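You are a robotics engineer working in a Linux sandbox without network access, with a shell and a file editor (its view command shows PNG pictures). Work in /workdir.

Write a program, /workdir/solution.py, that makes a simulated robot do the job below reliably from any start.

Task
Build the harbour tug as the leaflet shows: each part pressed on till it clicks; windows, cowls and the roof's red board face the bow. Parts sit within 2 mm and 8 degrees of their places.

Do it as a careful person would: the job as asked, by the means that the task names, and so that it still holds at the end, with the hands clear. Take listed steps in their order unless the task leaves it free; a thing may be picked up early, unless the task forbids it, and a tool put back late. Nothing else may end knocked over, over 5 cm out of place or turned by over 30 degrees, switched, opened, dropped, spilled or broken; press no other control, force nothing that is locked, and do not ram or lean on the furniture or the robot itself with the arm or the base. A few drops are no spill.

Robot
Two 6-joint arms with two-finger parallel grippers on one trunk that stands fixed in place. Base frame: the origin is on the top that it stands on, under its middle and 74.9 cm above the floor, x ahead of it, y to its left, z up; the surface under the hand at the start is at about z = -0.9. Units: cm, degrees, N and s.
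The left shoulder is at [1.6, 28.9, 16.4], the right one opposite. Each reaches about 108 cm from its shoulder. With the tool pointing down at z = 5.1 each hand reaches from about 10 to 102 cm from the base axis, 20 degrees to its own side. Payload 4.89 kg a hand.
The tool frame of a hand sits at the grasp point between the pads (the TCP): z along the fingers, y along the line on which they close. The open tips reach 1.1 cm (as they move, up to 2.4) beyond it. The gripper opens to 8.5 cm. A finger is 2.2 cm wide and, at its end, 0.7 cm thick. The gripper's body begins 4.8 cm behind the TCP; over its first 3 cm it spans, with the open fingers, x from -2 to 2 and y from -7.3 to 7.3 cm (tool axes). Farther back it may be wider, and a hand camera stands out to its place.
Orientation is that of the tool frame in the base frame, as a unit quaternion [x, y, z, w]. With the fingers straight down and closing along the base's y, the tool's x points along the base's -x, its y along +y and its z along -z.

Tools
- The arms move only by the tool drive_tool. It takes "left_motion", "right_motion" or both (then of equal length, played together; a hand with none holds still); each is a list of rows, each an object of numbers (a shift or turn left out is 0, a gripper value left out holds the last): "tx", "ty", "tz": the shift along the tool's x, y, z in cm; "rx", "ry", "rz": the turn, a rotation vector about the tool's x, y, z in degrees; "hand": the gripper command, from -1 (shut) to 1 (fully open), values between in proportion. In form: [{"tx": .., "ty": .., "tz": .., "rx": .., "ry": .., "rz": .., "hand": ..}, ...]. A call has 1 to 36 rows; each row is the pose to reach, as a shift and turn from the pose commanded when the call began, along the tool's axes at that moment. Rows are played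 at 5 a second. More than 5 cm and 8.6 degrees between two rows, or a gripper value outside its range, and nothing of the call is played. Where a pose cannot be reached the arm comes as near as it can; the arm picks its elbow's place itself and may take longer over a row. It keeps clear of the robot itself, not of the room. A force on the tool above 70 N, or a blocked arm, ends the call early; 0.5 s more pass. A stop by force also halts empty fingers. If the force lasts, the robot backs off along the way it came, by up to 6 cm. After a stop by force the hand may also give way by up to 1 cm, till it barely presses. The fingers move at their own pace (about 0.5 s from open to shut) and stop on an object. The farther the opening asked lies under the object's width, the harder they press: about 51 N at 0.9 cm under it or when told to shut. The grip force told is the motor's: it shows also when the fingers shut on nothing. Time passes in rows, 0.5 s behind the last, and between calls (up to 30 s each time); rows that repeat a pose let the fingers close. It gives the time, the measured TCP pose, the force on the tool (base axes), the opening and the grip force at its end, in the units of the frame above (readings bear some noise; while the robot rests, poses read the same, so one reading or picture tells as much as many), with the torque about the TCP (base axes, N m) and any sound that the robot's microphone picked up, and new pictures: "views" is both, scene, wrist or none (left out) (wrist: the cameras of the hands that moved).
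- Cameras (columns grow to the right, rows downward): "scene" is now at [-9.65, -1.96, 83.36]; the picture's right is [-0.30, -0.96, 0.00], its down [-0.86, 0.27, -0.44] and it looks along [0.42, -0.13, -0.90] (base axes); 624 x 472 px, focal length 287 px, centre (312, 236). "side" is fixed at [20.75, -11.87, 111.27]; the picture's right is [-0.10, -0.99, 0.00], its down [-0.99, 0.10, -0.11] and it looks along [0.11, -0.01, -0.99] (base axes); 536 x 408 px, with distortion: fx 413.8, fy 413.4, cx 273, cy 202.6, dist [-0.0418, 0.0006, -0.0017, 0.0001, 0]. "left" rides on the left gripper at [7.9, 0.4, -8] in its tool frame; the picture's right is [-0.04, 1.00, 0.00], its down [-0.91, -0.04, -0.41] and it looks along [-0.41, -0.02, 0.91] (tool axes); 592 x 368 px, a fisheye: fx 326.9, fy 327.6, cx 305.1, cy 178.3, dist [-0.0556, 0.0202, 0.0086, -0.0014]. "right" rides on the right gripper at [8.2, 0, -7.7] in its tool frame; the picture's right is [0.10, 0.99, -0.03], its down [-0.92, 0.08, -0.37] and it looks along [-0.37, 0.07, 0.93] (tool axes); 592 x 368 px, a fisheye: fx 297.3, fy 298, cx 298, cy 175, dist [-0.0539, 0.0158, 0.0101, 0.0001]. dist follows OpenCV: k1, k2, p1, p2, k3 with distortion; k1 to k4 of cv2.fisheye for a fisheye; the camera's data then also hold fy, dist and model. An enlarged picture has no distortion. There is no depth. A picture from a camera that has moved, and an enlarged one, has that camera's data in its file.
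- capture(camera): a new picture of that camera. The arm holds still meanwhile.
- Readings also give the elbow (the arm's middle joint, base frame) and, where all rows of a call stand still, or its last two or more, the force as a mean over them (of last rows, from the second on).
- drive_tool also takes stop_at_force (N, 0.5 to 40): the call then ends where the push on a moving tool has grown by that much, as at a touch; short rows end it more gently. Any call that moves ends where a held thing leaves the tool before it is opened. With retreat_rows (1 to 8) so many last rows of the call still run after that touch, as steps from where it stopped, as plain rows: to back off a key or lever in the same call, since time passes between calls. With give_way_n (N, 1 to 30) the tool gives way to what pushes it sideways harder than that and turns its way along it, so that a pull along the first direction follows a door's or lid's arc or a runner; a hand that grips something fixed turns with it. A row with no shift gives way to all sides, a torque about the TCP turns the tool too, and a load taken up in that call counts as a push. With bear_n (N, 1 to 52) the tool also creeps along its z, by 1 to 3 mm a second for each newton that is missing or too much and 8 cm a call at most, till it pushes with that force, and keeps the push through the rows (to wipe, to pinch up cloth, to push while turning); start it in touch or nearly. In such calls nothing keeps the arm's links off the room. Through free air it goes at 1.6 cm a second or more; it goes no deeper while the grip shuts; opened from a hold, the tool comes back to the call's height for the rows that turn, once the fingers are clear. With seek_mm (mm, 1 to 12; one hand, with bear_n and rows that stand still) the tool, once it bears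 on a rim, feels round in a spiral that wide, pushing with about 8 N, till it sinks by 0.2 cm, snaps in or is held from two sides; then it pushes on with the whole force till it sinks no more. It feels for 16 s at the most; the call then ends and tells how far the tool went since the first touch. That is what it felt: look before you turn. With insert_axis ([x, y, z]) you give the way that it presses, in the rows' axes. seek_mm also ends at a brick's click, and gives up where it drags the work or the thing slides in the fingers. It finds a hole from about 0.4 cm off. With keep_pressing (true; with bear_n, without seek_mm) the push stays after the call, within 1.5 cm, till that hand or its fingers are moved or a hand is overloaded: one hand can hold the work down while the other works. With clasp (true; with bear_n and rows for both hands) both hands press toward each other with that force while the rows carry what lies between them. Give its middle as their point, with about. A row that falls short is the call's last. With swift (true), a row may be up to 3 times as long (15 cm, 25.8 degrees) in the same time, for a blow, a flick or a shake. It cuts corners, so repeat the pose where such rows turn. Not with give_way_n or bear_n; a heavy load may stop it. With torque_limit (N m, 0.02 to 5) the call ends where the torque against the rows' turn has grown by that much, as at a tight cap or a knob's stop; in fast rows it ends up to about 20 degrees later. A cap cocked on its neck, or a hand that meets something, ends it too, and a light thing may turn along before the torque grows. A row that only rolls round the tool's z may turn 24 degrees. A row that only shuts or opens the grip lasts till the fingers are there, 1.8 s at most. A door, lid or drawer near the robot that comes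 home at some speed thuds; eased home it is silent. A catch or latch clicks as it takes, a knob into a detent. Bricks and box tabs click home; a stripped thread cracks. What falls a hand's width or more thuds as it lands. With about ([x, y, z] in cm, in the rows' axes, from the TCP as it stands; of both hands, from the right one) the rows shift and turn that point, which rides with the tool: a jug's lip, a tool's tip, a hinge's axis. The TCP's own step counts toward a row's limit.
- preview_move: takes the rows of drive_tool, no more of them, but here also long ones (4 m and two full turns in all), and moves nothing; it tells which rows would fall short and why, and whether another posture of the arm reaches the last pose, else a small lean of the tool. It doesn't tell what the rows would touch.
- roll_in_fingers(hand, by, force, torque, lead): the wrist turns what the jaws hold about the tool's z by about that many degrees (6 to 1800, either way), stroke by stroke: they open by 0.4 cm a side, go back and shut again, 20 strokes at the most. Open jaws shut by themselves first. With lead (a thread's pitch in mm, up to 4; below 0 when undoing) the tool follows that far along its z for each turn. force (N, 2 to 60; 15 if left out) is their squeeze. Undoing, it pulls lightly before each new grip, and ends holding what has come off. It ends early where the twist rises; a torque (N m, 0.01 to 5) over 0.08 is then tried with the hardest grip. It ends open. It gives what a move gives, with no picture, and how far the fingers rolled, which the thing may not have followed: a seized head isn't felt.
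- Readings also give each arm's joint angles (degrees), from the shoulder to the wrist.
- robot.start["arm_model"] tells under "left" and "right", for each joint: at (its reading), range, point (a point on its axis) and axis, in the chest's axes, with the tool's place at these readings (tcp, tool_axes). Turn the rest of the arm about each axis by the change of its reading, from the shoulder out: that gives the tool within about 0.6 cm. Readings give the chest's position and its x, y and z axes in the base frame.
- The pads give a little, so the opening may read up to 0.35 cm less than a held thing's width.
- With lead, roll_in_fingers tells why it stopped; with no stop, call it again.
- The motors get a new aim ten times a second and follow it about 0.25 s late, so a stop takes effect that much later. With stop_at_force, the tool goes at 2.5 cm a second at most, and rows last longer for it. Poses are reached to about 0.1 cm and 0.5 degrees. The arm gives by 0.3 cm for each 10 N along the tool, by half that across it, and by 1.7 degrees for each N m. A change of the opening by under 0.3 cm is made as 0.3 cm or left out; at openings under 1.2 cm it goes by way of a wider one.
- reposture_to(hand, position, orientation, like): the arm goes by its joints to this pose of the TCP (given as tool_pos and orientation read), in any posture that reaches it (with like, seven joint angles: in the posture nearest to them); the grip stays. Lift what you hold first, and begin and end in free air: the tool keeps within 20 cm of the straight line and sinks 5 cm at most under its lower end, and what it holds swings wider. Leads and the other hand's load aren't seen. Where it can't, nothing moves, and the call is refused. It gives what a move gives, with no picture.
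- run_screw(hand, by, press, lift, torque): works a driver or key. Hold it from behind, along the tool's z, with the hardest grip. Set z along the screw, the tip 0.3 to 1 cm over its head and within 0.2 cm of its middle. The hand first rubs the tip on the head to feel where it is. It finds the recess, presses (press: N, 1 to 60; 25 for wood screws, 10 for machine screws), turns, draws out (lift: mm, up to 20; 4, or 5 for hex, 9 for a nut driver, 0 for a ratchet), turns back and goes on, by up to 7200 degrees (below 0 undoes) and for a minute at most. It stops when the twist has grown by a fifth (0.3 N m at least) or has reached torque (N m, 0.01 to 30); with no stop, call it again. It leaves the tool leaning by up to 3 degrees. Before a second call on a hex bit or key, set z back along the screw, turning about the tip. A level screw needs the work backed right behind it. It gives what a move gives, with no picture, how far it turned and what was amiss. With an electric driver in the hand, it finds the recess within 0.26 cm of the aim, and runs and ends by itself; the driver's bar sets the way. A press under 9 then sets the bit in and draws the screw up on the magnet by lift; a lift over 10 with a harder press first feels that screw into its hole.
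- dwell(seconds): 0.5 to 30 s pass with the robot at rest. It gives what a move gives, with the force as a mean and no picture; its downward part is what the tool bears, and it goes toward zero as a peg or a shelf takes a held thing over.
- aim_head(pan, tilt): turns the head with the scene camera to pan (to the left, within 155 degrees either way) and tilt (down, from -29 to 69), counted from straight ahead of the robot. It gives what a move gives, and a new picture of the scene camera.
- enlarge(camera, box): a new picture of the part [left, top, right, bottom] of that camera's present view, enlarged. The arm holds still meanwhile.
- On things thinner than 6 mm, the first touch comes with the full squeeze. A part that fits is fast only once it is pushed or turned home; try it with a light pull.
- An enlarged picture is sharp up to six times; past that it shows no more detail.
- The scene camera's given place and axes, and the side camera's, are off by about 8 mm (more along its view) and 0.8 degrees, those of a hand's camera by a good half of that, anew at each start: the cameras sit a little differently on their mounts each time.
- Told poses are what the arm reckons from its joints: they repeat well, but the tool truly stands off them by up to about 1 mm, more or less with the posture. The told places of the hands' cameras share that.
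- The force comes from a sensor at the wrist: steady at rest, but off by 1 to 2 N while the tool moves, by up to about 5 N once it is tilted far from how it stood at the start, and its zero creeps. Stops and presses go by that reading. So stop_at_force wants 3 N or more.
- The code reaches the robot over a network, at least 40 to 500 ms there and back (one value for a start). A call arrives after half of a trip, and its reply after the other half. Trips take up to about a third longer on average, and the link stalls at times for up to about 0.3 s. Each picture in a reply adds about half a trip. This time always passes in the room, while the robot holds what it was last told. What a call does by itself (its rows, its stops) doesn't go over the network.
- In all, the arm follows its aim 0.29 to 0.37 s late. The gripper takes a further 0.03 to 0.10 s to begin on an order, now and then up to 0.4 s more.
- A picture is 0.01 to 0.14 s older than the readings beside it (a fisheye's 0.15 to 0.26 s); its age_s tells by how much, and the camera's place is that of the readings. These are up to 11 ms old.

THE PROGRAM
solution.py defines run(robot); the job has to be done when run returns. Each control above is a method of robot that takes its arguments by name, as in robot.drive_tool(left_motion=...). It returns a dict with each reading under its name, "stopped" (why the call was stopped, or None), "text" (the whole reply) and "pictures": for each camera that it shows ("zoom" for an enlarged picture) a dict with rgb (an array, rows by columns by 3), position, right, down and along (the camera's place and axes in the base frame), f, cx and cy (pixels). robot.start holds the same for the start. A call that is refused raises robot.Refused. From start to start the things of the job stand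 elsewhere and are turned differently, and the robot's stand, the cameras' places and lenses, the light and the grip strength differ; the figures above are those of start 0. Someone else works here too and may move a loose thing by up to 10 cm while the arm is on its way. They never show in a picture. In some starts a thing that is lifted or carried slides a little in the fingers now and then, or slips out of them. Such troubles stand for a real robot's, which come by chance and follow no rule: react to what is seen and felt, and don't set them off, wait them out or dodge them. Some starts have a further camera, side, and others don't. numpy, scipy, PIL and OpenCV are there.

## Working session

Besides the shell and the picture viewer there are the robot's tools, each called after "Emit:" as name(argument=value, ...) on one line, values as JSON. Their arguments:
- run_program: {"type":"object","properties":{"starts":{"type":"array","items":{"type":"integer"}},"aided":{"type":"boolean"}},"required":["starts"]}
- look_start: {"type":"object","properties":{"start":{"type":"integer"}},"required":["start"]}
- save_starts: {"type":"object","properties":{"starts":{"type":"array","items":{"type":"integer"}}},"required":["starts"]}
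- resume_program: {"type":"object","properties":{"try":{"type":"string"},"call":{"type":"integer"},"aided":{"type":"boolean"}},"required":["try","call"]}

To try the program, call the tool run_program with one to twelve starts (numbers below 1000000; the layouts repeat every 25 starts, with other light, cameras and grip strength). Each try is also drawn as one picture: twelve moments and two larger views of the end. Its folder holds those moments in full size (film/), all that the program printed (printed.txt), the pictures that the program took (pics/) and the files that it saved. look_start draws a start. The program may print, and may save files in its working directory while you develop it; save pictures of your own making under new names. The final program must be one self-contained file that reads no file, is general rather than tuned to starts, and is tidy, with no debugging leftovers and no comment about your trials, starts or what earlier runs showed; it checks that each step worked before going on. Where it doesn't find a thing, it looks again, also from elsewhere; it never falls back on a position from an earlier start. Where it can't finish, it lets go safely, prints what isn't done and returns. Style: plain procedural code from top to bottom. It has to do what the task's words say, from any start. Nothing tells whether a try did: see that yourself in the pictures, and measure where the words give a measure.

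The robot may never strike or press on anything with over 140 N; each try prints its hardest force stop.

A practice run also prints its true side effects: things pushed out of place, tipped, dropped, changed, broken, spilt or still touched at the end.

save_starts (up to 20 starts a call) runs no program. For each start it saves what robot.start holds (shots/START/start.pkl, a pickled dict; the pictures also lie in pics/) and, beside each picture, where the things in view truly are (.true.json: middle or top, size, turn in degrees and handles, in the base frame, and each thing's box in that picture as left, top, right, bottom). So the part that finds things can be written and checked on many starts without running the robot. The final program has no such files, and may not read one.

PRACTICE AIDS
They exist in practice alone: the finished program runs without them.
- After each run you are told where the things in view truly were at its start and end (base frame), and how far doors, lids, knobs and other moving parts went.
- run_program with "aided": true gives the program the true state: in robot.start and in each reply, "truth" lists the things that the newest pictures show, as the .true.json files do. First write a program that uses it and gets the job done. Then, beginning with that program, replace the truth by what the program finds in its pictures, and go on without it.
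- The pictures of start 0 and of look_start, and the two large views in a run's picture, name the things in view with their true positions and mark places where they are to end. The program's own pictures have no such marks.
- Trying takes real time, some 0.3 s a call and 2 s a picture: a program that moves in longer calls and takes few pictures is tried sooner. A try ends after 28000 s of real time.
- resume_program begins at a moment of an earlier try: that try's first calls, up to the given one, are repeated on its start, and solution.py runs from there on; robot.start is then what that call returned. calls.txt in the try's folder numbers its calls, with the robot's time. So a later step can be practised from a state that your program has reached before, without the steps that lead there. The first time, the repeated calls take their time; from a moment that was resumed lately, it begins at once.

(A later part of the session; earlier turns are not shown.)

```bash
cd /workdir && cat src/g_room.py src/h_move.py src/i_look.py
```

```text
def hull_solids():
    """The hull without its pegs: plinth, body and rail."""
    line = np.c_[RAIL, np.zeros(len(RAIL))]
    out = np.cross(Z, unit(np.gradient(line, axis=0))) * RAIL_WIDTH / 2
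    out[[0, -1]] = -X * RAIL_WIDTH / 2, X * RAIL_WIDTH / 2
    posts = np.stack([line + side * out + height * Z for side in (1, -1) for height in (0, RAIL_HEIGHT)], 1)
    rail = pair([('white', posts[k:k + 2].reshape(-1, 3)) for k in range(len(line) - 1)])
    outline = np.vstack([line, line * (1, -1, 1)])
    body = [('black', np.vstack([outline - .05 * Z, outline * .9 - 2.6 * Z])), ('deck', np.vstack([outline, outline - .1 * Z]))]
    return PLINTH + body + rail


def hull_boxes():
    line = np.c_[RAIL, np.full(len(RAIL), (RAIL_HEIGHT - 2.6) / 2)]
    sides = [bar(a * mirror, b * mirror, Z, (RAIL_HEIGHT + 2.6) / 2, RAIL_WIDTH / 2 + .03)
             for a, b in zip(line, line[1:]) for mirror in ((1, 1, 1), (1, -1, 1))]
    deck = [box((a[0], -(a[1] + b[1]) / 2, -2.6), (b[0], (a[1] + b[1]) / 2, 0)) for a, b in zip(line, line[1:])]
    rest = [box(points.min(0), points.max(0)) for _, points in PLINTH + HULL_PEGS]
    return pose(np.eye(3) * world.scale, np.zeros(3)) @ np.array(sides + deck + rest)


TRUNK = np.array([box((-6.5, -6.5, -2), (6.5, 6.5, 16)), box((-14, -4, 16), (4, 4, 90))])
PLATES = np.array([box((BASE_X - 10, m * BASE_Y - 10, -1.5), (BASE_X + 10, m * BASE_Y + 10, 0)) for m in (1, -1)])


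def bench_boxes(slack):
    """Table, walls, shelf and its brackets, seen from the hull's place on the bench; slack is the doubt about it."""
    brackets = [bar((44, y, 50), (20, y, 68), Y, 2 + slack, 1.5) for y in (46, -50)]
    return np.array([box((-60, -90, -20), (60, 120, -DECK_HEIGHT * world.scale - BOARD_HEIGHT)),
                     box((43.5, -90, -20), (60, 120, 120)), box((-60, -90, -20), (60, slack - 61, 120)),
                     box((13.5, -90, 64.5), (60, 120, 120))] + brackets)


def leaflet_boxes(left, right):
    """The leaflet and its stand, from the ends of its lower edge."""
    side = unit(left - right)
    back, middle, half = np.cross(side, Z), (left + right) / 2, norm(left - right) / 2 + .5
    return np.array([bar(middle + (1 + behind) * back, middle + 17 * back + 26 * Z, side, half, 1.2) for behind in (0, 5, 10)])


def part_boxes(kind):
    bounds = world.kit[kind].bounds[:len(KIT[kind][0])]
    return box(bounds[:, 0], bounds[:, 1])


def obstacles(without=None):
    """Boxes round all that the arms have to keep clear of."""
    loose = [grown(part.pose @ part_boxes(part.kind), .1) for part in world.loose if part is not without]
    built = [world.hull @ seat.pose @ part_boxes(seat.kind) for seat in world.seats if seat.filled]
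    return np.concatenate([TRUNK, PLATES, *world.room.values(), world.hull @ world.hull_boxes, *loose, *built])


def clearance(hand, q, load, fixed, far=2.5):
    """How far arm, hand and load stay from everything, for each set of joint angles."""
    gaps = np.full(len(q), -9.)
    k = np.flatnonzero(np.isfinite(q[:, 0]))
    if len(k):
        frames = link_frames(hand, q[k])
        gaps[k] = box_gaps(frames[:, 4], load, fixed, far)
        frames, k = frames[gaps[k] > -1], k[gaps[k] > -1]
    if len(k):
        other = ball_middles(OTHER[hand], link_frames(OTHER[hand], world.rest[OTHER[hand]]))
        gaps[k] = np.minimum(gaps[k], arm_gaps(hand, frames, load, fixed, other, far))
    return gaps


# ---------------------------------------------------------------- moving

class Trouble(Exception):
    """A step did not go as planned."""


class NoWay(Trouble):
    """The arm cannot get there, and has not moved."""


def tool(hand):
    return pose(Rotation.from_quat(world.reading[hand + '_orientation']).as_matrix(), world.reading[hand + '_tool_pos'])


def joints(hand):
    return np.delete(world.reading[hand + '_joint angles'], 2)


def opening(hand):
    return float(np.clip(world.reading[hand + '_width'], 0, FULL_OPENING))


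def force(hand):
    return np.array(world.reading[hand + '_force'])


def load_boxes(hand, width=None):
    """The hand, on its way to an opening, with what it holds."""
    boxes = hand_boxes(*sorted((opening(hand), opening(hand) if width is None else width)))
    if world.held and world.held.hand == hand:
        boxes = np.concatenate([boxes, world.held.pose @ part_boxes(world.held.kind)])
    return boxes


def drive(hand, path, width=None, **options):
    """Plays tool poses, one a row, and tells whether all of them were played."""
    start, path = tool(hand), np.array(path)
    while len(path):
        steps = inv(start) @ path[:36]
        values = np.c_[steps[:, :3, 3], rotation_vector(steps)]
        values = values[np.maximum.accumulate(norm(values[:, 3:], axis=1)) < 150]
        rows = [dict(zip(('tx', 'ty', 'tz', 'rx', 'ry', 'rz'), row)) for row in values.tolist()]
        if width is not None:
            rows[0]['hand'] = float(np.clip(2 * width / FULL_OPENING - 1, -1, 1))
        world.reading = world.robot.drive_tool(**{hand + '_motion': rows}, **options)
        world.clicks += any(line.startswith('heard') and ('snap' in line or 'click' in line)
                            for line in world.reading['text'].splitlines())
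        if world.reading['stopped']:
            return False
        start, path = path[len(rows) - 1], path[len(rows):]
    return True


def line(A, B, step):
    """Poses along the straight way from A to B."""
    vector, way = rotation_vector(inv(A) @ B), B[:3, 3] - A[:3, 3]
    share = np.linspace(0, 1, int(max(norm(way) / step, norm(vector) / 6)) + 2)[1:]
    return shift(share[:, None] * way) @ A @ turn(unit(vector), share * norm(vector))


def slide(hand, goal, step=1., **options):
    """Moves straight to a pose and lets the arm settle there."""
    return drive(hand, [*line(tool(hand), goal, step), goal], **options)


def is_at(hand, goal, tolerance=.5):
    return norm(tool(hand)[:3, 3] - goal[:3, 3]) < tolerance and norm(rotation_vector(inv(goal) @ tool(hand))) < 3


def leg(hand, a, b):
    """Joint angles along the way from a to b, with the tool about a cm from one to the next."""
    T = tool_at(hand, np.linspace(a, b, 9))
    length = norm(np.diff(T[:, :3, 3], axis=0), axis=1).sum() + np.abs(b - a).max() / 5
    return np.linspace(a, b, int(length / 1.3) + 3)


def find_route(hand, goal, load, fixed):
    """Postures between which the arm can go straight in its joints; the farther from both ends, the more room is kept."""
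    ends = np.array([joints(hand), goal])
    T, end_gaps = tool_at(hand, ends), clearance(hand, ends, load, fixed)

    def is_free(q, room):
        away = cdist(tool_at(hand, q)[:, :3, 3], T[:, :3, 3])
        return clearance(hand, q, load, fixed) >= np.minimum((np.minimum(.6 * end_gaps, end_gaps) - .1 + .12 * away).min(1), room)

    lifted = [joints_for(hand, shift(height * Z) @ T) for height in (4, 9, 15)]
    routes = [[]] + [[a[0], b[1]] for a, b in product(lifted, lifted)]
    for room in (2., 1.):
        between = ends[0] + RANDOM.random((300, 6)) * (ends[1] - ends[0])
        between += RANDOM.normal(size=(300, 6)) * (25, 20, 20, 25, 20, 30) * np.linspace(.2, 1.5, 300)[:, None]
        between = np.clip(between, *JOINT_RANGE.T)
        between = between[(norm(joints_for(hand, tool_at(hand, between)) - between, axis=1) < 1) & is_free(between, room)]
        for k, q in enumerate(between[:45]):
            routes += [[q]] if k % 4 == 3 else [[lifted[k % 4][0], q, lifted[k % 4][1]]]
        for route in routes:
            route = [ends[0]] + [q for q in route if np.isfinite(q[0])] + [ends[1]]
            q = np.vstack([leg(hand, a, b) for a, b in zip(route, route[1:])])
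            wrist = spot(tool_at(hand, q), -HAND * Z)[:, :2] - (BASE_X, SIDE[hand] * BASE_Y)
            if norm(wrist, axis=1).min() > WRIST_ASIDE + 3 and is_free(q[::5], room).all() and is_free(q, room).all():
                return route
        routes = []
    raise NoWay('the arm has no free way')


def travel(hand, goal, width=None, without=None):
    """Takes the arm through free air to a posture, slowing down at corners and near things."""
    load, fixed, path = load_boxes(hand, width), obstacles(without), []
    route = find_route(hand, goal, load, fixed)
    for a, b in zip(route, route[1:]):
        q = leg(hand, a, b)
        T = tool_at(hand, q)
        steps = inv(T[:-1]) @ T[1:]
        rows = np.maximum(norm(steps[:, :3, 3], axis=1) / 4.2, norm(rotation_vector(steps), axis=1) / 7.5)
        from_end = np.minimum(rows.cumsum(), rows[::-1].cumsum()[::-1])
        pace = np.minimum(.3 + .5 * from_end, .3 + .3 * clearance(hand, q[1:], load, fixed)).clip(.3, 1)
        rows = np.r_[0, (rows / pace).cumsum()]
        share = np.interp(np.linspace(0, rows[-1], int(rows[-1]) + 2)[1:], rows, np.linspace(0, 1, len(q)))
        path += list(tool_at(hand, a + share[:, None] * (b - a)))
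    if not (drive(hand, path + path[-1:], width) and is_at(hand, path[-1])):
        raise Trouble('the arm was stopped on its way')


def use(hand):
    """Sends the other arm to its resting place."""
    other = OTHER[hand]
    if np.abs(joints(other) - world.rest[other]).max() > 2:
        travel(other, world.rest[other])


def draw_back():
    """Brings both hands from wherever they are to just ahead of their own shoulders."""
    for hand in SIDE:
        x, y, _ = tool(hand)[:3, 3]
        slide(hand, shift(min(36 - x, 0) * X) @ tool(hand), 3)
    for hand in SIDE:
        slide(hand, shift((35, SIDE[hand] * 30, 30)) @ DOWN, 3)
        world.rest[hand] = joints(hand)


def choose_rests():
    """Moves each arm to a resting place as far to its side as the room allows."""
    for hand, m in SIDE.items():
        use(hand)
        places = np.array(list(product(range(24, 46, 3), range(28, 56, 2), (26, 32)))) * (1, m, 1)
        q = joints_for(hand, shift(places) @ DOWN)
        free = clearance(hand, q, load_boxes(hand), obstacles()) > 2
        if free.any():
            q = q[free]
            inmost = (m * ball_middles(hand, link_frames(hand, q))[..., 1]).min(1)
            goal = q[np.argmax(inmost + .2 * m * places[free, 1] + .1 * places[free, 2])]
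            travel(hand, goal)
            world.rest[hand] = goal


# ---------------------------------------------------------------- looking

GAZE = turn(Y, -15)


def camera_pose(picture):
    axes = Rotation.from_matrix(np.c_[picture['right'], picture['down'], picture['along']]).as_matrix()
    return pose(axes, picture['position'])


def photograph(hand, target, radius):
    """An enlarged picture, by the hand's camera, of a ball round the target."""
    lens = world.robot.start['pictures'][hand]
    local = spot(inv(tool(hand) @ world.mount[hand] @ world.mount_error[hand]), target)
    size = np.array(lens['rgb'].shape[1::-1])
    half = np.clip(lens['f'] * np.arctan(radius / norm(local)), 20, size.min() / 2)
    middle = (lens['cx'], lens['cy']) + lens['f'] * np.radians(angle(local, Z)) * unit(local[:2])
    middle = np.clip(middle, half, size - half)
    picture = world.robot.enlarge(camera=hand, box=np.r_[middle - half, middle + half].round().tolist())['pictures']['zoom']
    told = camera_pose(picture)
    return Record(rgb=picture['rgb'], f=picture['f'], centre=np.array([picture['cx'], picture['cy']]) - .5, told=told,
                  pose=told @ world.mount_error[hand], blurs={}, hand=hand, tool=told @ inv(world.mount[hand]), opening=opening(hand),
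                  joints={h: joints(h) for h in SIDE})


def is_in_sight(hand, q, eye, target, radius, fixed):
    """Whether neither the room nor the arms stand between a camera and its target."""
    ray = target + np.linspace(radius / 2, norm(eye - target) - 8, 30)[:, None] * unit(eye - target)
    balls = [ball_middles(h, link_frames(h, angles)) for h, angles in ((hand, q), (OTHER[hand], world.rest[OTHER[hand]]))]
    fixed = fixed[point_gaps(target, fixed) > radius / 2 - 3]
    return point_gaps(ray, fixed).min() > .4 and all((cdist(ray, b) > BALLS[:, 4] + 1).all() for b in balls)


def look(hand, target, radius, distance=22., tilt=0., unlike=(), twist=0., without=None):
    """Takes the hand's camera to where it sees the target, and takes a picture.

    It keeps near the given distance and tilt from straight above. It looks from another side than the
    views in unlike did and, as far as twist asks, is turned differently from them.
    """
    use(hand)
    grid = np.array(list(product(range(0, 360, 30), (1, 13, 25, 37, 49), range(0, 360, 30), (.8, 1, 1.25, 1.6))), float)
    bearing, lean, roll, stretch = grid.T
    eyes = shift(target) @ turn(Z, bearing) @ turn(Y, lean) @ turn(Z, roll) @ shift(distance * stretch[:, None] * Z) @ DOWN
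    q = joints_for(hand, eyes @ inv(shift(world.mount[hand][:3, 3]) @ GAZE))
    cost = np.abs(lean - tilt) / 20 + 4 * np.abs(stretch - 1) + np.abs(q - joints(hand)).max(1) / 120 + np.abs(q[:, 4] - 90) / 100
    for view in unlike:
        cost += 3 * np.maximum(1 - angle(eyes[:, :3, 3] - target, view.pose[:3, 3] - target) / 45, 0)
        cost += twist * np.maximum(1 - angle(eyes[:, :3, 1], view.tool[:3, 1]) / 70, 0)
    order = np.argsort(cost)[:np.isfinite(cost).sum()]
    fixed, failures = obstacles(without), 0
    width = None if world.held else FULL_OPENING
    for first in range(0, len(order), 80):
        batch = order[first:first + 80]
        for k in batch[clearance(hand, q[batch], load_boxes(hand, width), fixed) > 2]:
            if failures < 4 and is_in_sight(hand, q[k], eyes[k, :3, 3], target, radius, fixed):
                try:
                    travel(hand, q[k], width)
                    return photograph(hand, target, radius)
                except NoWay:
                    failures += 1
    return None


def nearer_hand(point):
    return 'left' if point[1] > 0 else 'right'


def ground_map(view, low, high, height, density):
    """The picture as laid on a level plane, with x along the columns, and which of it the picture covers."""
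    x, y = np.meshgrid(*(np.arange(a, b, 1 / density) for a, b in zip(low, high)))
    at = pixels(view, np.stack([x, y, 0 * x + height], -1))
    smooth = cv2.GaussianBlur(view.rgb, (0, 0), max(.35 * view.f / (view.pose[2, 3] - height) / density, .3))
    return sample(smooth, at).astype(np.float32), ((at > 0) & (at < np.array(view.rgb.shape[1::-1]) - 1)).all(-1)


# ---------------------------------------------------------------- the hull, and the cameras' true places

def set_scale(scale):
    world.scale = scale
    world.hull_model = build_model(hull_solids() + HULL_PEGS, scale, .3)
    world.body_model = build_model(hull_solids(), scale, 5)
    world.peg_model = build_model(HULL_PEGS, scale)
    world.hull_boxes = hull_boxes()


def spot_hull(view, height):
    """The hull's rough pose, from where the bright line of its rail shows best."""
    low, density, half = np.array([0, -50]), 3, 63
    image, seen = ground_map(view, low, (65, 50), height + RAIL_HEIGHT, density)
    ridges = cv2.morphologyEx(np.log(image.min(2) + 10), cv2.MORPH_TOPHAT, np.ones((5, 5))) * seen
    ridges = np.pad(cv2.GaussianBlur(np.minimum(ridges, .7), (0, 0), .8), half)
    outline = np.c_[np.vstack([RAIL, RAIL[::-1] * (1, -1)]), np.zeros(2 * len(RAIL))]
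    best = (-np.inf, None)
    for yaw, size in product(np.arange(0, 360, 3.), (.92, .96, 1, 1.04)):
        drawing = np.zeros((2 * half + 1, 2 * half + 1), np.float32)
        corners = carry(turn(Z, yaw), outline)[:, :2] * size * density + half
        cv2.polylines(drawing, [(corners * 16).astype(np.int32)], True, 1, shift=4)
        match = cv2.matchTemplate(ridges, (drawing - cv2.GaussianBlur(drawing, (0, 0), 2.5)) / drawing.sum(), cv2.TM_CCORR)
        _, merit, _, place = cv2.minMaxLoc(match)
        if merit > best[0]:
            eye, seen_at = view.pose[:3, 3], np.r_[low + np.divide(place, density), height]
            best = merit, shift(eye + (seen_at - eye) * world.scale / size) @ turn(Z, yaw)
    return best[1]


def find_hull(hand):
    views = []
    for tilt, y in ((13, 0), (25, 8), (25, -8), (37, 0)):
        view = look(hand, np.array([32., y, 4]), 28, 42, tilt, views)
        if view:
            views.append(view)
            T, support = fit_edges(world.hull_model, spot_hull(view, world.hull[2, 3]), [view],
                                   (.5, .5, 1, .003, .003, .03), (1.2, .7, .4))
            if support > .55:
                world.hull = T
                return
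    raise Trouble('the hull is not to be seen')


def fit_pegs(view, doubt):
    """The hull's pose as one picture shows it, and the support for it."""
    body = [(world.body_model, world.hull)]
    fits = [fit_edges(world.peg_model, world.hull, [view], (.1, .1, .1, .003, .003, .005), (.25, .12), body)]
    for reaches in ((2 * doubt, doubt, .4), (doubt, .3)):
        T, _ = fit_edges(world.hull_model, world.hull, [view], (doubt, doubt, doubt, .005, .005, .01), reaches)
        fits.append(fit_edges(world.peg_model, T, [view], (.1, .1, .2, .005, .005, .005), (.25, .12), [(world.body_model, T)]))
    return max(fits, key=lambda fit: fit[1])


def match_pegs(view, doubt):
    """Points on the pegs' edges, each with the line in the picture on which it is seen."""
    view.pose = view.told @ world.mount_error[view.hand]
    T, support = fit_pegs(view, doubt)
    if support < .5:
        return None
    edges = trace(world.peg_model, T, view, .12, [(world.body_model, T)])
    place, merit = nearest_edges(edges.strength, np.zeros(len(edges.at)), 2)
    return Record(view=view, points=world.peg_model.edge[edges.index] / world.scale, across=edges.across,
                  at=edges.at + edges.across * (place * edges.pitch)[:, None], weight=np.sqrt(150 * merit / merit.sum()))


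def adjust(matches, touches, guess):
    """Solves for the hull's pose, the kit's scale and the errors of both cameras' mounts.

    Each arm, and each of its postures, is allowed a small shift of its own.
    """
    hands, origin = list(SIDE), np.zeros(3)
    slack = np.r_[3, 3, 3, .001, .001, .05, .04, np.tile([.5, .5, 1, .01, .01, .01, .04, .04, .04], 2),
                  np.full(3 * len(matches), .025)]

    def unpack(x):
        x = x * slack
        arms = dict(zip(hands, x[7:25].reshape(2, 9)))
        return nudge(x[:6], guess[:3, 3]) @ guess, .98 + x[6], arms, x[25:].reshape(-1, 3)

    def misfit(x):
        hull, scale, arms, postures = unpack(x)
        errors = [x]
        for match, posture in zip(matches, postures):
            arm = arms[match.view.hand]
            camera = shift(arm[6:] + posture) @ match.view.told @ nudge(arm[:6], origin)
            off = ((to_pixels(match.view, carry(inv(camera) @ hull, match.points * scale)) - match.at) * match.across).sum(1)
            errors.append(off * match.weight)
        errors.append([(height + arms[hand][8] - hull[2, 3] - PEG * scale) / .025 for hand, height in touches.items()])
        return np.concatenate(errors)

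    world.hull, scale, arms, _ = unpack(least_squares(misfit, np.zeros(len(slack)), method='lm').x)
    world.mount_error = {hand: nudge(arms[hand][:6], origin) for hand in hands}
    set_scale(scale)


def touch_deck(hand):
    """The height of the largest peg's top, as the shut fingers feel it."""
    top = spot(world.hull, np.array([2, 0, PEG]) * world.scale)
    above = shift(top + (tip_reach(0) + 2) * Z) @ DOWN
    travel(hand, joints_for(hand, above), 0)
    if slide(hand, shift(-4 * Z) @ above, .12, stop_at_force=4):
        raise Trouble('the deck is not where it seemed to be')
    drive(hand, [tool(hand)] * 5, bear_n=3)
    height = tool(hand)[2, 3] - tip_reach(0)
    slide(hand, shift(2 * Z) @ above)
    return height


def calibrate():
    """Measures the hull from several sides with each hand's camera, and by touch."""
    guess = shift(world.hull[:3, 3]) @ swing(world.hull[:3, 2], Z) @ pose(world.hull[:3, :3], np.zeros(3))
    matches, touches = [], {}
    for hand in SIDE:
        views, found = [], 0
        for x, distance, tilt in 2 * [(-7, 28, 13), (8, 24, 13), (-11, 21, 37), (9, 21, 37), (-6, 18, 25), (-10, 24, 37)]:
            view = look(hand, spot(world.hull, x * X), .32 * distance, distance, tilt, views[-4:], twist=3)
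            match = view and match_pegs(view, .9 if found < 3 else .4)
            views += [view] if view else []
            if match:
                matches.append(match)
                found += 1
                if found == 4:
                    touches[hand] = touch_deck(hand)
                adjust(matches, touches, guess)
            if found == 6:
                break
        if found < 4:
            raise Trouble('the pegs on the deck are not to be seen')
        world.grey[hand] = peg_grey(views)
    adjust([match for match in (match_pegs(old.view, .3) for old in matches) if match], touches, guess)
```

```bash
cd /workdir && cat src/j_colour.py src/k_find.py src/l_stock.py
```

```text
# ---------------------------------------------------------------- colours, and the bench

# Colours as tints, taken against the grey of the pegs: red against green, blue against green, and brightness.
# The last two figures are how much hue and brightness scatter.
TINTS = {
    'table': (-.115, -.07, -.4, .035, .22), 'wood': (.13, -.22, -.1, .03, .22), 'plate': (-.02, .04, -.7, .025, .35),
    'deck': (.12, -.31, -.33, .03, .33), 'water': (-.14, .055, -.24, .04, .28), 'peg': (0, -.01, -.1, .025, .26),
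    'black': (.01, 0, -1.15, .035, .36), 'slate': (-.035, .03, -.45, .025, .3),
    'white': (.03, -.05, .19, .03, .25), 'red': (.51, -.06, -.55, .045, .33), 'green': (-.17, -.17, -.8, .055, .32),
    'lime': (-.41, -.3, -.6, .045, .28), 'rope': (.1, -.27, -.25, .03, .33), 'brown': (.26, -.22, -.75, .04, .32),
    'orange': (.35, -.35, -.24, .045, .3), 'teak': (.28, -.2, -.6, .055, .3), 'glass': (.1, -.06, -1.2, .12, .36),
    'yellow': (.16, -.47, -.2, .03, .3), 'brass': (.16, -.45, -.6, .04, .37), 'amber': (.33, -.44, -.5, .045, .33)}
COLOURS = list(TINTS)
HIDDEN = len(COLOURS)
MAP_STEP = .2
MAP_POINTS = np.stack(np.meshgrid(np.arange(-30, 42, MAP_STEP), np.arange(-60, 72, MAP_STEP), [0.]), -1)[:, :, 0]


def tint(rgb, hand):
    rgb = np.float32(rgb / world.grey[hand] + .08)
    hue = np.log(rgb[..., ::2] / rgb[..., 1:2])
    return np.concatenate([hue / np.sqrt(1 + 2 * np.square(hue).sum(-1, keepdims=True)), np.log(rgb.mean(-1, keepdims=True))], -1)


def likeness(tints, colour):
    """How well tints match a colour, from 0 to 1. Strong colours scatter more, most of all in hue."""
    (a, b), strength = unit(colour[:2]), norm(colour[:2])
    axes = np.array([(a, b, 0), (-b, a, 0), Z]).T / (colour[3] + .06 * strength, colour[3] + .3 * strength ** 2, colour[4])
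    distance = np.square((tints - np.float32(colour[:3])) @ np.float32(axes)).sum(-1)
    return 1 / (1 + np.square(distance / 8))


def typical_tint(tints, colour):
    """A surface's colour as these samples show it; known so, it scatters less."""
    alike = tints[likeness(tints, colour) > .3]
    if len(alike) < 200:
        return colour
    r, b, g = np.median(alike, axis=0)
    return r, b, g - .08, .016, colour[4]


def peg_grey(views):
    tops = carry(world.hull, world.peg_model.skin[world.peg_model.normal[:, 2] > .99])
    samples = []
    for view in views:
        at = pixels(view, tops)
        samples.append(sample(view.rgb, at[None])[0][((at > 0) & (at < len(view.rgb))).all(1)])
    return np.median(np.vstack(samples), axis=0)


def paint(image, view, points, value):
    """Fills the outline of a convex solid in a picture."""
    local = carry(inv(view.pose), points)
    if (local[:, 2] > 3).any():
        at = to_pixels(view, local[local[:, 2] > 3])
        cv2.fillConvexPoly(image, cv2.convexHull(at.clip(-3e4, 3e4).round().astype(np.int32)), value)


def robot_mask(view):
    mask = np.zeros(view.rgb.shape[:2], np.uint8)
    for corners in carry(np.concatenate([view.tool @ finger_boxes(view.opening, view.opening), TRUNK]), CORNERS):
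        paint(mask, view, corners, 1)
    for hand, q in view.joints.items():
        for middle, radius in zip(ball_middles(hand, link_frames(hand, q)), BALLS[:, 4]):
            if spot(inv(view.pose), middle)[2] > radius + 4:
                paint(mask, view, middle + radius * DIRECTIONS, 1)
    return mask


def survey_map(views, height):
    """The tints in the views, laid on a level plane: a stack of maps with the bench's x along the columns."""
    maps = []
    for view in views:
        at = pixels(view, carry(world.bench, MAP_POINTS + height * Z))
        seen = ((at > 0) & (at < len(view.rgb) - 1)).all(-1) & (sample(robot_mask(view), at) == 0)
        tints = tint(sample(cv2.GaussianBlur(view.rgb, (0, 0), 1.5), at), view.hand)
        maps.append(np.where(seen[..., None], tints, np.nan).astype(np.float32))
    return np.array(maps)


def best_rectangle(evidence, low, high):
    """The frame and the corners of the slightly turned rectangle that holds the most evidence; low to high is surely inside."""
    best = (-np.inf,)
    core = ((np.array([low, high]) - MAP_POINTS[0, 0, :2]) / MAP_STEP).astype(int)
    for yaw in np.arange(-8, 8, .2):
        turned_map = sample(np.nan_to_num(evidence), (carry(turn(Z, yaw), MAP_POINTS) - MAP_POINTS[0, 0]) / MAP_STEP)
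        sums = turned_map[core[0, 1]:core[1, 1]].sum(0).cumsum(), turned_map[:, core[0, 0]:core[1, 0]].sum(1).cumsum()
        ends = 1 + np.array([(s[:a].argmin(), b + s[b:].argmax()) for s, a, b in zip(sums, *core)]).T
        total = turned_map[ends[0, 1]:ends[1, 1], ends[0, 0]:ends[1, 0]].sum()
        if total > best[0]:
            best = total, world.bench @ turn(Z, yaw), *(MAP_POINTS[0, 0, :2] + (ends - .5) * MAP_STEP)
    return best[1:]


def map_bench(views):
    """Finds the board, the leaflet and any other large thing on the table."""
    top = -DECK_HEIGHT * world.scale
    table, shown = top - BOARD_HEIGHT, {}
    for name, height in (('wood', top), ('table', table)):
        maps = survey_map(views, height)
        world.tints[name] = typical_tint(maps[:, ::4, ::4].reshape(-1, 3), TINTS[name])
        shown[name] = likeness(maps, (*world.tints[name][:3], .025, .3))
    frame, low, high = best_rectangle(np.fmin.reduce(shown['wood']) - .5, (-4, -34), (16, 34))
    world.board = frame @ box((*low, table), (*high, top))
    points = carry(world.bench, MAP_POINTS + table * Z)
    bare = np.where(point_gaps(points, world.board[None])[..., 0] < .6, 1, np.fmax.reduce(shown['table']))
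    frame, low, high = best_rectangle((.5 - bare) * (np.abs(MAP_POINTS[..., 0] - 24.5) < 5), (26.5, -10), (29, 10))
    leaflet = frame @ leaflet_boxes(np.array([low[0], high[1], table]), np.array([*low, table]))
    bare[point_gaps(points, frame @ box([(*low, -9)], [(60, high[1], 0)]))[..., 0] < 3] = 1
    disc = cv2.getStructuringElement(cv2.MORPH_ELLIPSE, (int(7 / MAP_STEP),) * 2)
    large = cv2.morphologyEx(np.uint8(bare < .5), cv2.MORPH_OPEN, disc)
    clutter = []
    for row in range(0, len(large), 10):
        columns = np.flatnonzero(np.diff(np.r_[0, large[row:row + 10].mean(0) > .3, 0])).reshape(-1, 2)
        clutter += [box(MAP_POINTS[row, a] + table * Z, MAP_POINTS[row, b - 1] + (0, 10 * MAP_STEP, table + 4)) for a, b in columns]
    world.room.update(board=world.board[None], leaflet=leaflet, clutter=world.bench @ np.reshape(clutter, (-1, 4, 4)))


def read_colours(view):
    """Adds to a view, for each colour, how much each pixel speaks for a loose part of that colour."""
    scene = [('plate', corners) for corners in carry(PLATES, CORNERS)] + [('wood', carry(world.board, CORNERS))]
    scene += [(colour, carry(world.hull, points)) for colour, points in world.hull_model.solids]
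    scene += [(colour, carry(world.hull @ seat.pose, points)) for seat in world.seats if seat.filled
              for colour, points in world.kit[seat.kind].solids if colour != 'hole']
    expected = np.zeros(view.rgb.shape[:2], np.uint8)
    for corners in carry(np.concatenate([world.room['leaflet'], world.room['clutter'] @ box((-1, -1, -1), (1, 1, -.5))]), CORNERS):
        paint(expected, view, corners, HIDDEN)
    for colour, points in scene:
        paint(expected, view, points, COLOURS.index(colour))
    expected[robot_mask(view) > 0] = HIDDEN
    expected = expected[::2, ::2]
    view.tints = tint(cv2.GaussianBlur(view.rgb, (0, 0), 1)[::2, ::2], view.hand)
    view.density = view.f / view.pose[2, 3] / 2
    spread = np.ones((2 * int(.25 * view.density) + 1,) * 2, np.uint8)
    view.strange = np.float32(expected != HIDDEN)
    for number in np.unique(expected[expected != HIDDEN]):
        colour, there = world.tints[COLOURS[number]], expected == number
        if COLOURS[number] in ('table', 'wood', 'plate'):
            colour = typical_tint(view.tints[there], colour)
        view.strange = np.minimum(view.strange, 1 - likeness(view.tints, colour) * cv2.dilate(np.uint8(there), spread))
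    alike = np.array([likeness(view.tints, world.tints[name]) for name in COLOURS])
    view.votes = np.pad(alike * (view.strange + .1 * (expected != HIDDEN)) - (1 - alike) * np.where(expected == HIDDEN, .2, .6), ((0, 0), (1, 1), (1, 1)))


# ---------------------------------------------------------------- finding the parts

ALL_TURNS = pose(Rotation.from_quat(RANDOM.normal(size=(6000, 4))).as_matrix(), np.zeros(3))


def resting_poses(model, is_round):
    """The ways in which a shape can lie on a level floor, with its middle over the origin."""
    hull, centre, poses = ConvexHull(model.corners), model.skin.mean(0), []
    faces = np.unique(hull.equations.round(3), axis=0)
    for face in faces[np.argsort(-(faces[:, :3] @ centre + faces[:, 3]))]:
        T = swing(face[:3], -Z)
        corners = carry(T, model.corners - centre)
        foot = ConvexHull(corners[corners[:, 2] < corners[:, 2].min() + .025, :2], qhull_options='QJ')
        known = any(abs(angle(T[2, :3], Z) - angle(U[2, :3], Z)) < 16 if is_round else angle(T[2, :3], U[2, :3]) < 16 for U in poses)
        if foot.equations[:, 2].max() < .1 * corners[:, 2].min() and not known:
            poses.append(shift(-spot(T, model.middle) * (1, 1, 0) - carry(T, model.corners)[:, 2].min() * Z) @ T)
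    return np.array(poses)


def build_kit():
    """Models of the parts at the kit's scale, each with what shows of it from every direction."""
    world.kit = {}
    for kind, (solids, marks, symmetry) in KIT.items():
        model = world.kit[kind] = build_model(solids + marks, world.scale)
        model.colour = np.array([COLOURS.index(solids[0][0] if colour == 'hole' else colour) for colour, _ in model.solids])[model.skin_solid]
        model.rests = resting_poses(model, symmetry == 0)
        weights = np.maximum(DIRECTIONS @ model.normal[:800].T, 0)
        for weight, direction in zip(weights, DIRECTIONS):
            k = np.flatnonzero(weight)
            weight[k] *= cast(model, 200 * direction, model.skin[k] + .01 * model.normal[k]).min(1) > 1
        shares = weights.cumsum(1) / weights.sum(1, keepdims=True)
        model.shown = np.array([np.searchsorted(share, (np.arange(300) * .618034 + .001) % 1) for share in shares])
        model.shown_area = weights.mean(1) * model.area


def colour_votes(model, T, view, count):
    """For each pose, the mean vote of the pixels that the model would cover, and the area that it would show."""
    local = inv(view.pose) @ T
    side = (np.einsum('nij,ni->nj', local[:, :3, :3], -spot(local, model.middle)) @ DIRECTIONS.T).argmax(1)
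    k = model.shown[side, :count]
    at = (to_pixels(view, carry(local, model.skin[k])) / 2 + 1.5).astype(int).clip(0, view.votes.shape[1] - 1)
    return view.votes[model.colour[k], at[..., 1], at[..., 0]].mean(1), model.shown_area[side]


def colour_merit(model, T, views, count=300):
    """For each pose, the area of the pictures that the model would explain."""
    return np.mean([np.multiply(*colour_votes(model, T, view, count)) for view in views], axis=0)


def floor_height(points):
    """The height of what a thing would lie on at each of the points."""
    heights = np.full(len(points), world.board[2, 3] - BOARD_HEIGHT / 2)
    built = [seat.pose @ part_boxes(seat.kind) for seat in world.seats if seat.filled]
    boxes = np.concatenate([world.board[None], world.hull @ np.concatenate([world.hull_boxes, *built])])
    boxes = near_boxes(points, 99 * Z, boxes) if len(points) else boxes
    tops = boxes[:, 2, 3] + np.abs(boxes[:, 2, :3]).sum(1)
    for into, top in zip(inv(boxes), tops):
        over = np.abs(carry(into, points * (1, 1, 0) + (top - .05) * Z)).max(1) < 1
        heights[over] = np.maximum(heights[over], top)
    return heights


def on_level(view, at, heights):
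    """The points at given heights that show at given pixels."""
    rays = np.c_[(at - view.centre) / view.f, np.ones(len(at))] @ view.pose[:3, :3].T
    return view.pose[:3, 3] + rays * ((heights - view.pose[2, 3]) / rays[:, 2])[..., None]


def first_guesses(kind, views, target, radius):
    """Poses, far enough apart, in which a part of this kind would explain something in the views."""
    model, view = world.kit[kind], views[0]
    size = np.ptp(model.corners, axis=0).min()
    step = max(round(.2 * size * view.density), 1)
    votes = cv2.blur(view.votes[np.unique(model.colour), 1:-1, 1:-1].max(0), (step + 1, step + 1))[::step, ::step]
    at = 2. * step * np.argwhere(cv2.morphologyEx(votes, cv2.MORPH_CLOSE, np.ones((5, 5))) > .35)[:, ::-1]
    floors = floor_height(on_level(view, at, world.hull[2, 3] + 1))
    floors = np.where(floors > world.hull[2, 3] - 1, floors, floor_height(on_level(view, at, world.hull[2, 3] - 3)))
    near = apart(on_level(view, at, floors + 1), target) < radius
    at, floors = at[near], floors[near]
    if len(at) == 0:
        return []
    poses, votes = [], []
    for rest, yaw in product(model.rests, range(0, 360, 10 if model.radius > 3.5 else 20)):
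        height = spot(rest, model.middle)[2]
        T = shift(on_level(view, at, floors + height) - height * Z) @ (turn(Z, yaw) @ rest)
        vote = np.multiply(*colour_votes(model, T, view, 20))
        best = np.argsort(-vote)[:100]
        poses.append(T[best])
        votes.append(vote[best])
    T = np.concatenate(poses)[np.argsort(-np.concatenate(votes))[:3000]]
    if len(views) > 1:
        rays = unit(spot(T[:800], model.middle) - view.pose[:3, 3])
        T = np.concatenate([shift(depth * rays) @ T[:800] for depth in (-1, -.5, 0, .5, 1)])
    merit, guesses = colour_merit(model, T, views, 60), []
    while len(guesses) < 6 and merit.max() > .15 * model.shown_area.mean():
        guesses.append(T[merit.argmax()])
        merit[norm(spot(T, model.middle) - spot(guesses[-1], model.middle), axis=1) < size] = 0
    return guesses


def fit_colours(model, T, views, slack):
    for scale in (1, .7, .5, .3):
        steps = RANDOM.normal(size=(120, 6)) * slack * scale
        steps[0] = 0
        merit = colour_merit(model, nudge(steps, spot(T, model.middle)) @ T, views, 160)
        T = nudge(steps[np.argsort(-merit)[:8]].mean(0), spot(T, model.middle)) @ T
    return T


def judge(kind, T, support, views):
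    """A sighting of a part: how well colours and edges bear it out, and how much of the pictures it explains."""
    votes, areas = np.array([colour_votes(world.kit[kind], T[None], view, 300) for view in views])[..., 0].T
    return Record(kind=kind, pose=T, middle=spot(T, world.kit[kind].middle), support=support, votes=votes.mean(),
                  belief=max(votes.mean(), 0) * support, merit=(votes * areas).mean() * support ** 3)


def turned_from(kind, T, U):
    """By how much poses of a part differ in their turn, leaving out turns that make no difference."""
    round_axis = angle(T[..., :3, 0], U[:3, 0])
    round_axis = (0, round_axis, np.minimum(round_axis, 180 - round_axis))[KIT[kind][2]]
    return np.maximum(angle(T[..., :3, 2], U[:3, 2]), round_axis)


def rest_angles(kind, T):
    """By how much a part leans from each of its ways of lying."""
    ups = world.kit[kind].rests[:, 2, :3]
    return angle(ups, T[2, :3]) if KIT[kind][2] else np.abs(angle(ups, Z) - angle(T[2, :3], Z))


def fit_from(kind, poses, views, slack, count):
    """Fits of a part that begin at those of the given poses that suit the colours best."""
    model, sightings = world.kit[kind], []
    merit = colour_merit(model, poses, views, 120)
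    least = max(.4 * merit.max(), 0)
    for _ in range(count):
        if merit.max() <= least:
            break
        T = poses[merit.argmax()]
        merit[turned_from(kind, poses, T) < 22] = 0
        merit[angle(poses[:, 2, :3], T[2, :3]) < 30] *= .85
        T, support = fit_edges(model, fit_colours(model, T, views, slack), views, np.maximum(slack, .04), (.35,))
        if support > .45:
            sightings.append(judge(kind, *fit_edges(model, T, views, np.maximum(slack, .04), (.18,)), views))
    return sightings


def fit_part(kind, T, views):
    """The best fit of a part near a rough pose: at rest on a level floor or, failing that, leaning on something."""
    model, is_close = world.kit[kind], len(views) > 1
    level, free = np.array((.15, .15, .1, .02, .02, .1)), np.array((.2, .2, .3, .12, .12, .12))

    def worth(sighting):
        corners = carry(sighting.pose, model.corners)
        gap = (corners[:, 2] - floor_height(corners)).min()
        return sighting.merit * np.clip(1.2 - abs(gap), .6, 1) * (1 if rest_angles(kind, sighting.pose).min() < 6 else .85)

    best = judge(kind, fit_colours(model, T, views, free if is_close else level), .01, views)
    rests = np.concatenate(turn(Z, np.arange(0, 360, 6))[:, None] @ model.rests)
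    floors = np.unique(floor_height(best.middle + CORNERS).round(2))
    rests = np.concatenate([shift((*best.middle[:2], floor)) @ rests for floor in floors])
    best = max([best] + fit_from(kind, rests, views, level, 7 if is_close else 3), key=worth)
    for turns in np.split(ALL_TURNS, 3) * is_close:
        if best.votes > .3 and best.support < .75:
            turns = shift(best.middle - spot(turns, model.middle) + .3 * RANDOM.normal(size=(len(turns), 3))) @ turns
            best = max([best] + fit_from(kind, turns, views, free, 8), key=worth)
        if .3 < best.support:
            ways = best.pose @ turn(Z, np.arange(0, 360, 90 if KIT[kind][2] == 1 else 360))
            best = max([best] + [judge(kind, *fit_edges(model, way, views, free, (.25, .15)), views) for way in ways], key=worth)
        if best.support < .4:
            break
    return best


def window_match(T, views):
    """For each of four ways round, how well the dark patches on the wheelhouse's walls match its windows."""
    pattern, dark = np.array([(1, 1, 1), (1, 1, -1), (-1, -1, -1), (-1, 1, 1)]), np.zeros((4, 3))
    patches = np.array([[(2.14, y + dy, z + dz) for dy, dz in product(np.linspace(-.25, .25, 5), repeat=2)]
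                        for z, y in product((.7, 1.75), (-1.3, 0, 1.3))]) * world.scale
    for view, k in product(views, range(4)):
        wall = T @ turn(Z, 90 * k)
        facing = wall[:3, 0] @ unit(view.pose[:3, 3] - spot(wall, patches[1, 0]))
        if facing > .25:
            below, pane = np.log(sample(view.rgb, pixels(view, carry(wall, patches)))[..., 0].mean(1) + 3).reshape(2, 3)
            dark[k] += (facing - .2) * np.clip((below - pane - .06) / .12, -1, 1)
    return np.array([(np.roll(pattern, k, 0) * dark).sum() for k in range(4)])


def claim(part, views):
    """Takes the pixels that a part covers out of the votes."""
    for view in views:
        mask = np.zeros(view.rgb.shape[:2], np.uint8)
        for _, points in world.kit[part.kind].solids:
            paint(mask, view, carry(part.pose, points), 1)
        mask = np.pad(cv2.dilate(mask[::2, ::2], np.ones((3, 3))), 1) > 0
        view.votes[:, mask] = np.minimum(view.votes[:, mask] / 3, 0)


def recognise(views, target, radius):
    """The loose parts that the views show near a target. The sighting that explains most goes first."""
    kinds = sorted({seat.kind for seat in world.seats if not seat.filled})
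    found = []
    for _ in range(2):
        guesses = [Record(kind=kind, pose=T, support=None) for kind in kinds for T in first_guesses(kind, views, target, radius)]
        while guesses:
            sightings = [judge(guess.kind, guess.pose, guess.support or 1.1, views) for guess in guesses]
            k = np.argmax([sighting.merit for sighting in sightings])
            guess, best = guesses.pop(k), sightings[k]
            if guess.support is None and best.votes > .15:
                guesses.append(fit_part(guess.kind, guess.pose, views))
            elif guess.support and best.votes > .25 and best.support > .45:
                found.append(best)
                claim(best, views)
    return found


def overlap(a, b):
    return any(point_gaps(p.middle, q.pose @ part_boxes(q.kind)).min() < .35 for p, q in ((a, b), (b, a)))


def review(views, target, radius):
    """Brings the list of loose parts up to date around a target. What several views show counts as checked."""
    for view in views:
        read_colours(view)
    world.loose = [part for part in world.loose if judge(part.kind, part.pose, 1, views).votes > -.15
                   and (len(views) == 1 or apart(part.middle, target) > radius)]
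    for part in world.loose:
        if part.checked or len(views) > 1:
            claim(part, views)
    for new in recognise(views, target, radius + 1):
        new.checked = len(views) > 1 and apart(new.middle, target) < radius
        rivals = [part for part in world.loose if overlap(part, new)]
        if all((new.checked, new.merit) > (part.checked, part.merit) for part in rivals):
            world.loose = [part for part in world.loose if not overlap(part, new)] + [new]


def survey(tilt):
    """Looks over the whole bench, tile by tile."""
    tiles = []
    for row, y in enumerate(range(-46, 47, 23)):
        for x in (-20, 3, 26)[::(-1) ** row]:
            target = spot(world.bench, (x, y, -DECK_HEIGHT))
            if abs(target[1]) > BASE_Y - 10:
                target[0] = max(target[0], BASE_X + 17)
            hand = nearer_hand(target)
            view = look(hand, target, 17.5, 44, tilt) or look(OTHER[hand], target, 17.5, 44, tilt)
            tiles += [(view, target)] if view else []
    if 'board' not in world.room:
        map_bench([view for view, _ in tiles])
    while tiles:
        view, target = tiles.pop()
        review([view], target, 22)


def inspect(hand, part):
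    """Looks closely, from two sides, at the place where a part is believed to lie."""
    views, size = [], world.kit[part.kind].radius
    for tilt in (25, 30):
        view = look(hand, part.middle, size + 3.5, 18 + size, tilt, views)
        views += [view] if view else []
    review(views, part.middle, 3)
    return views
```

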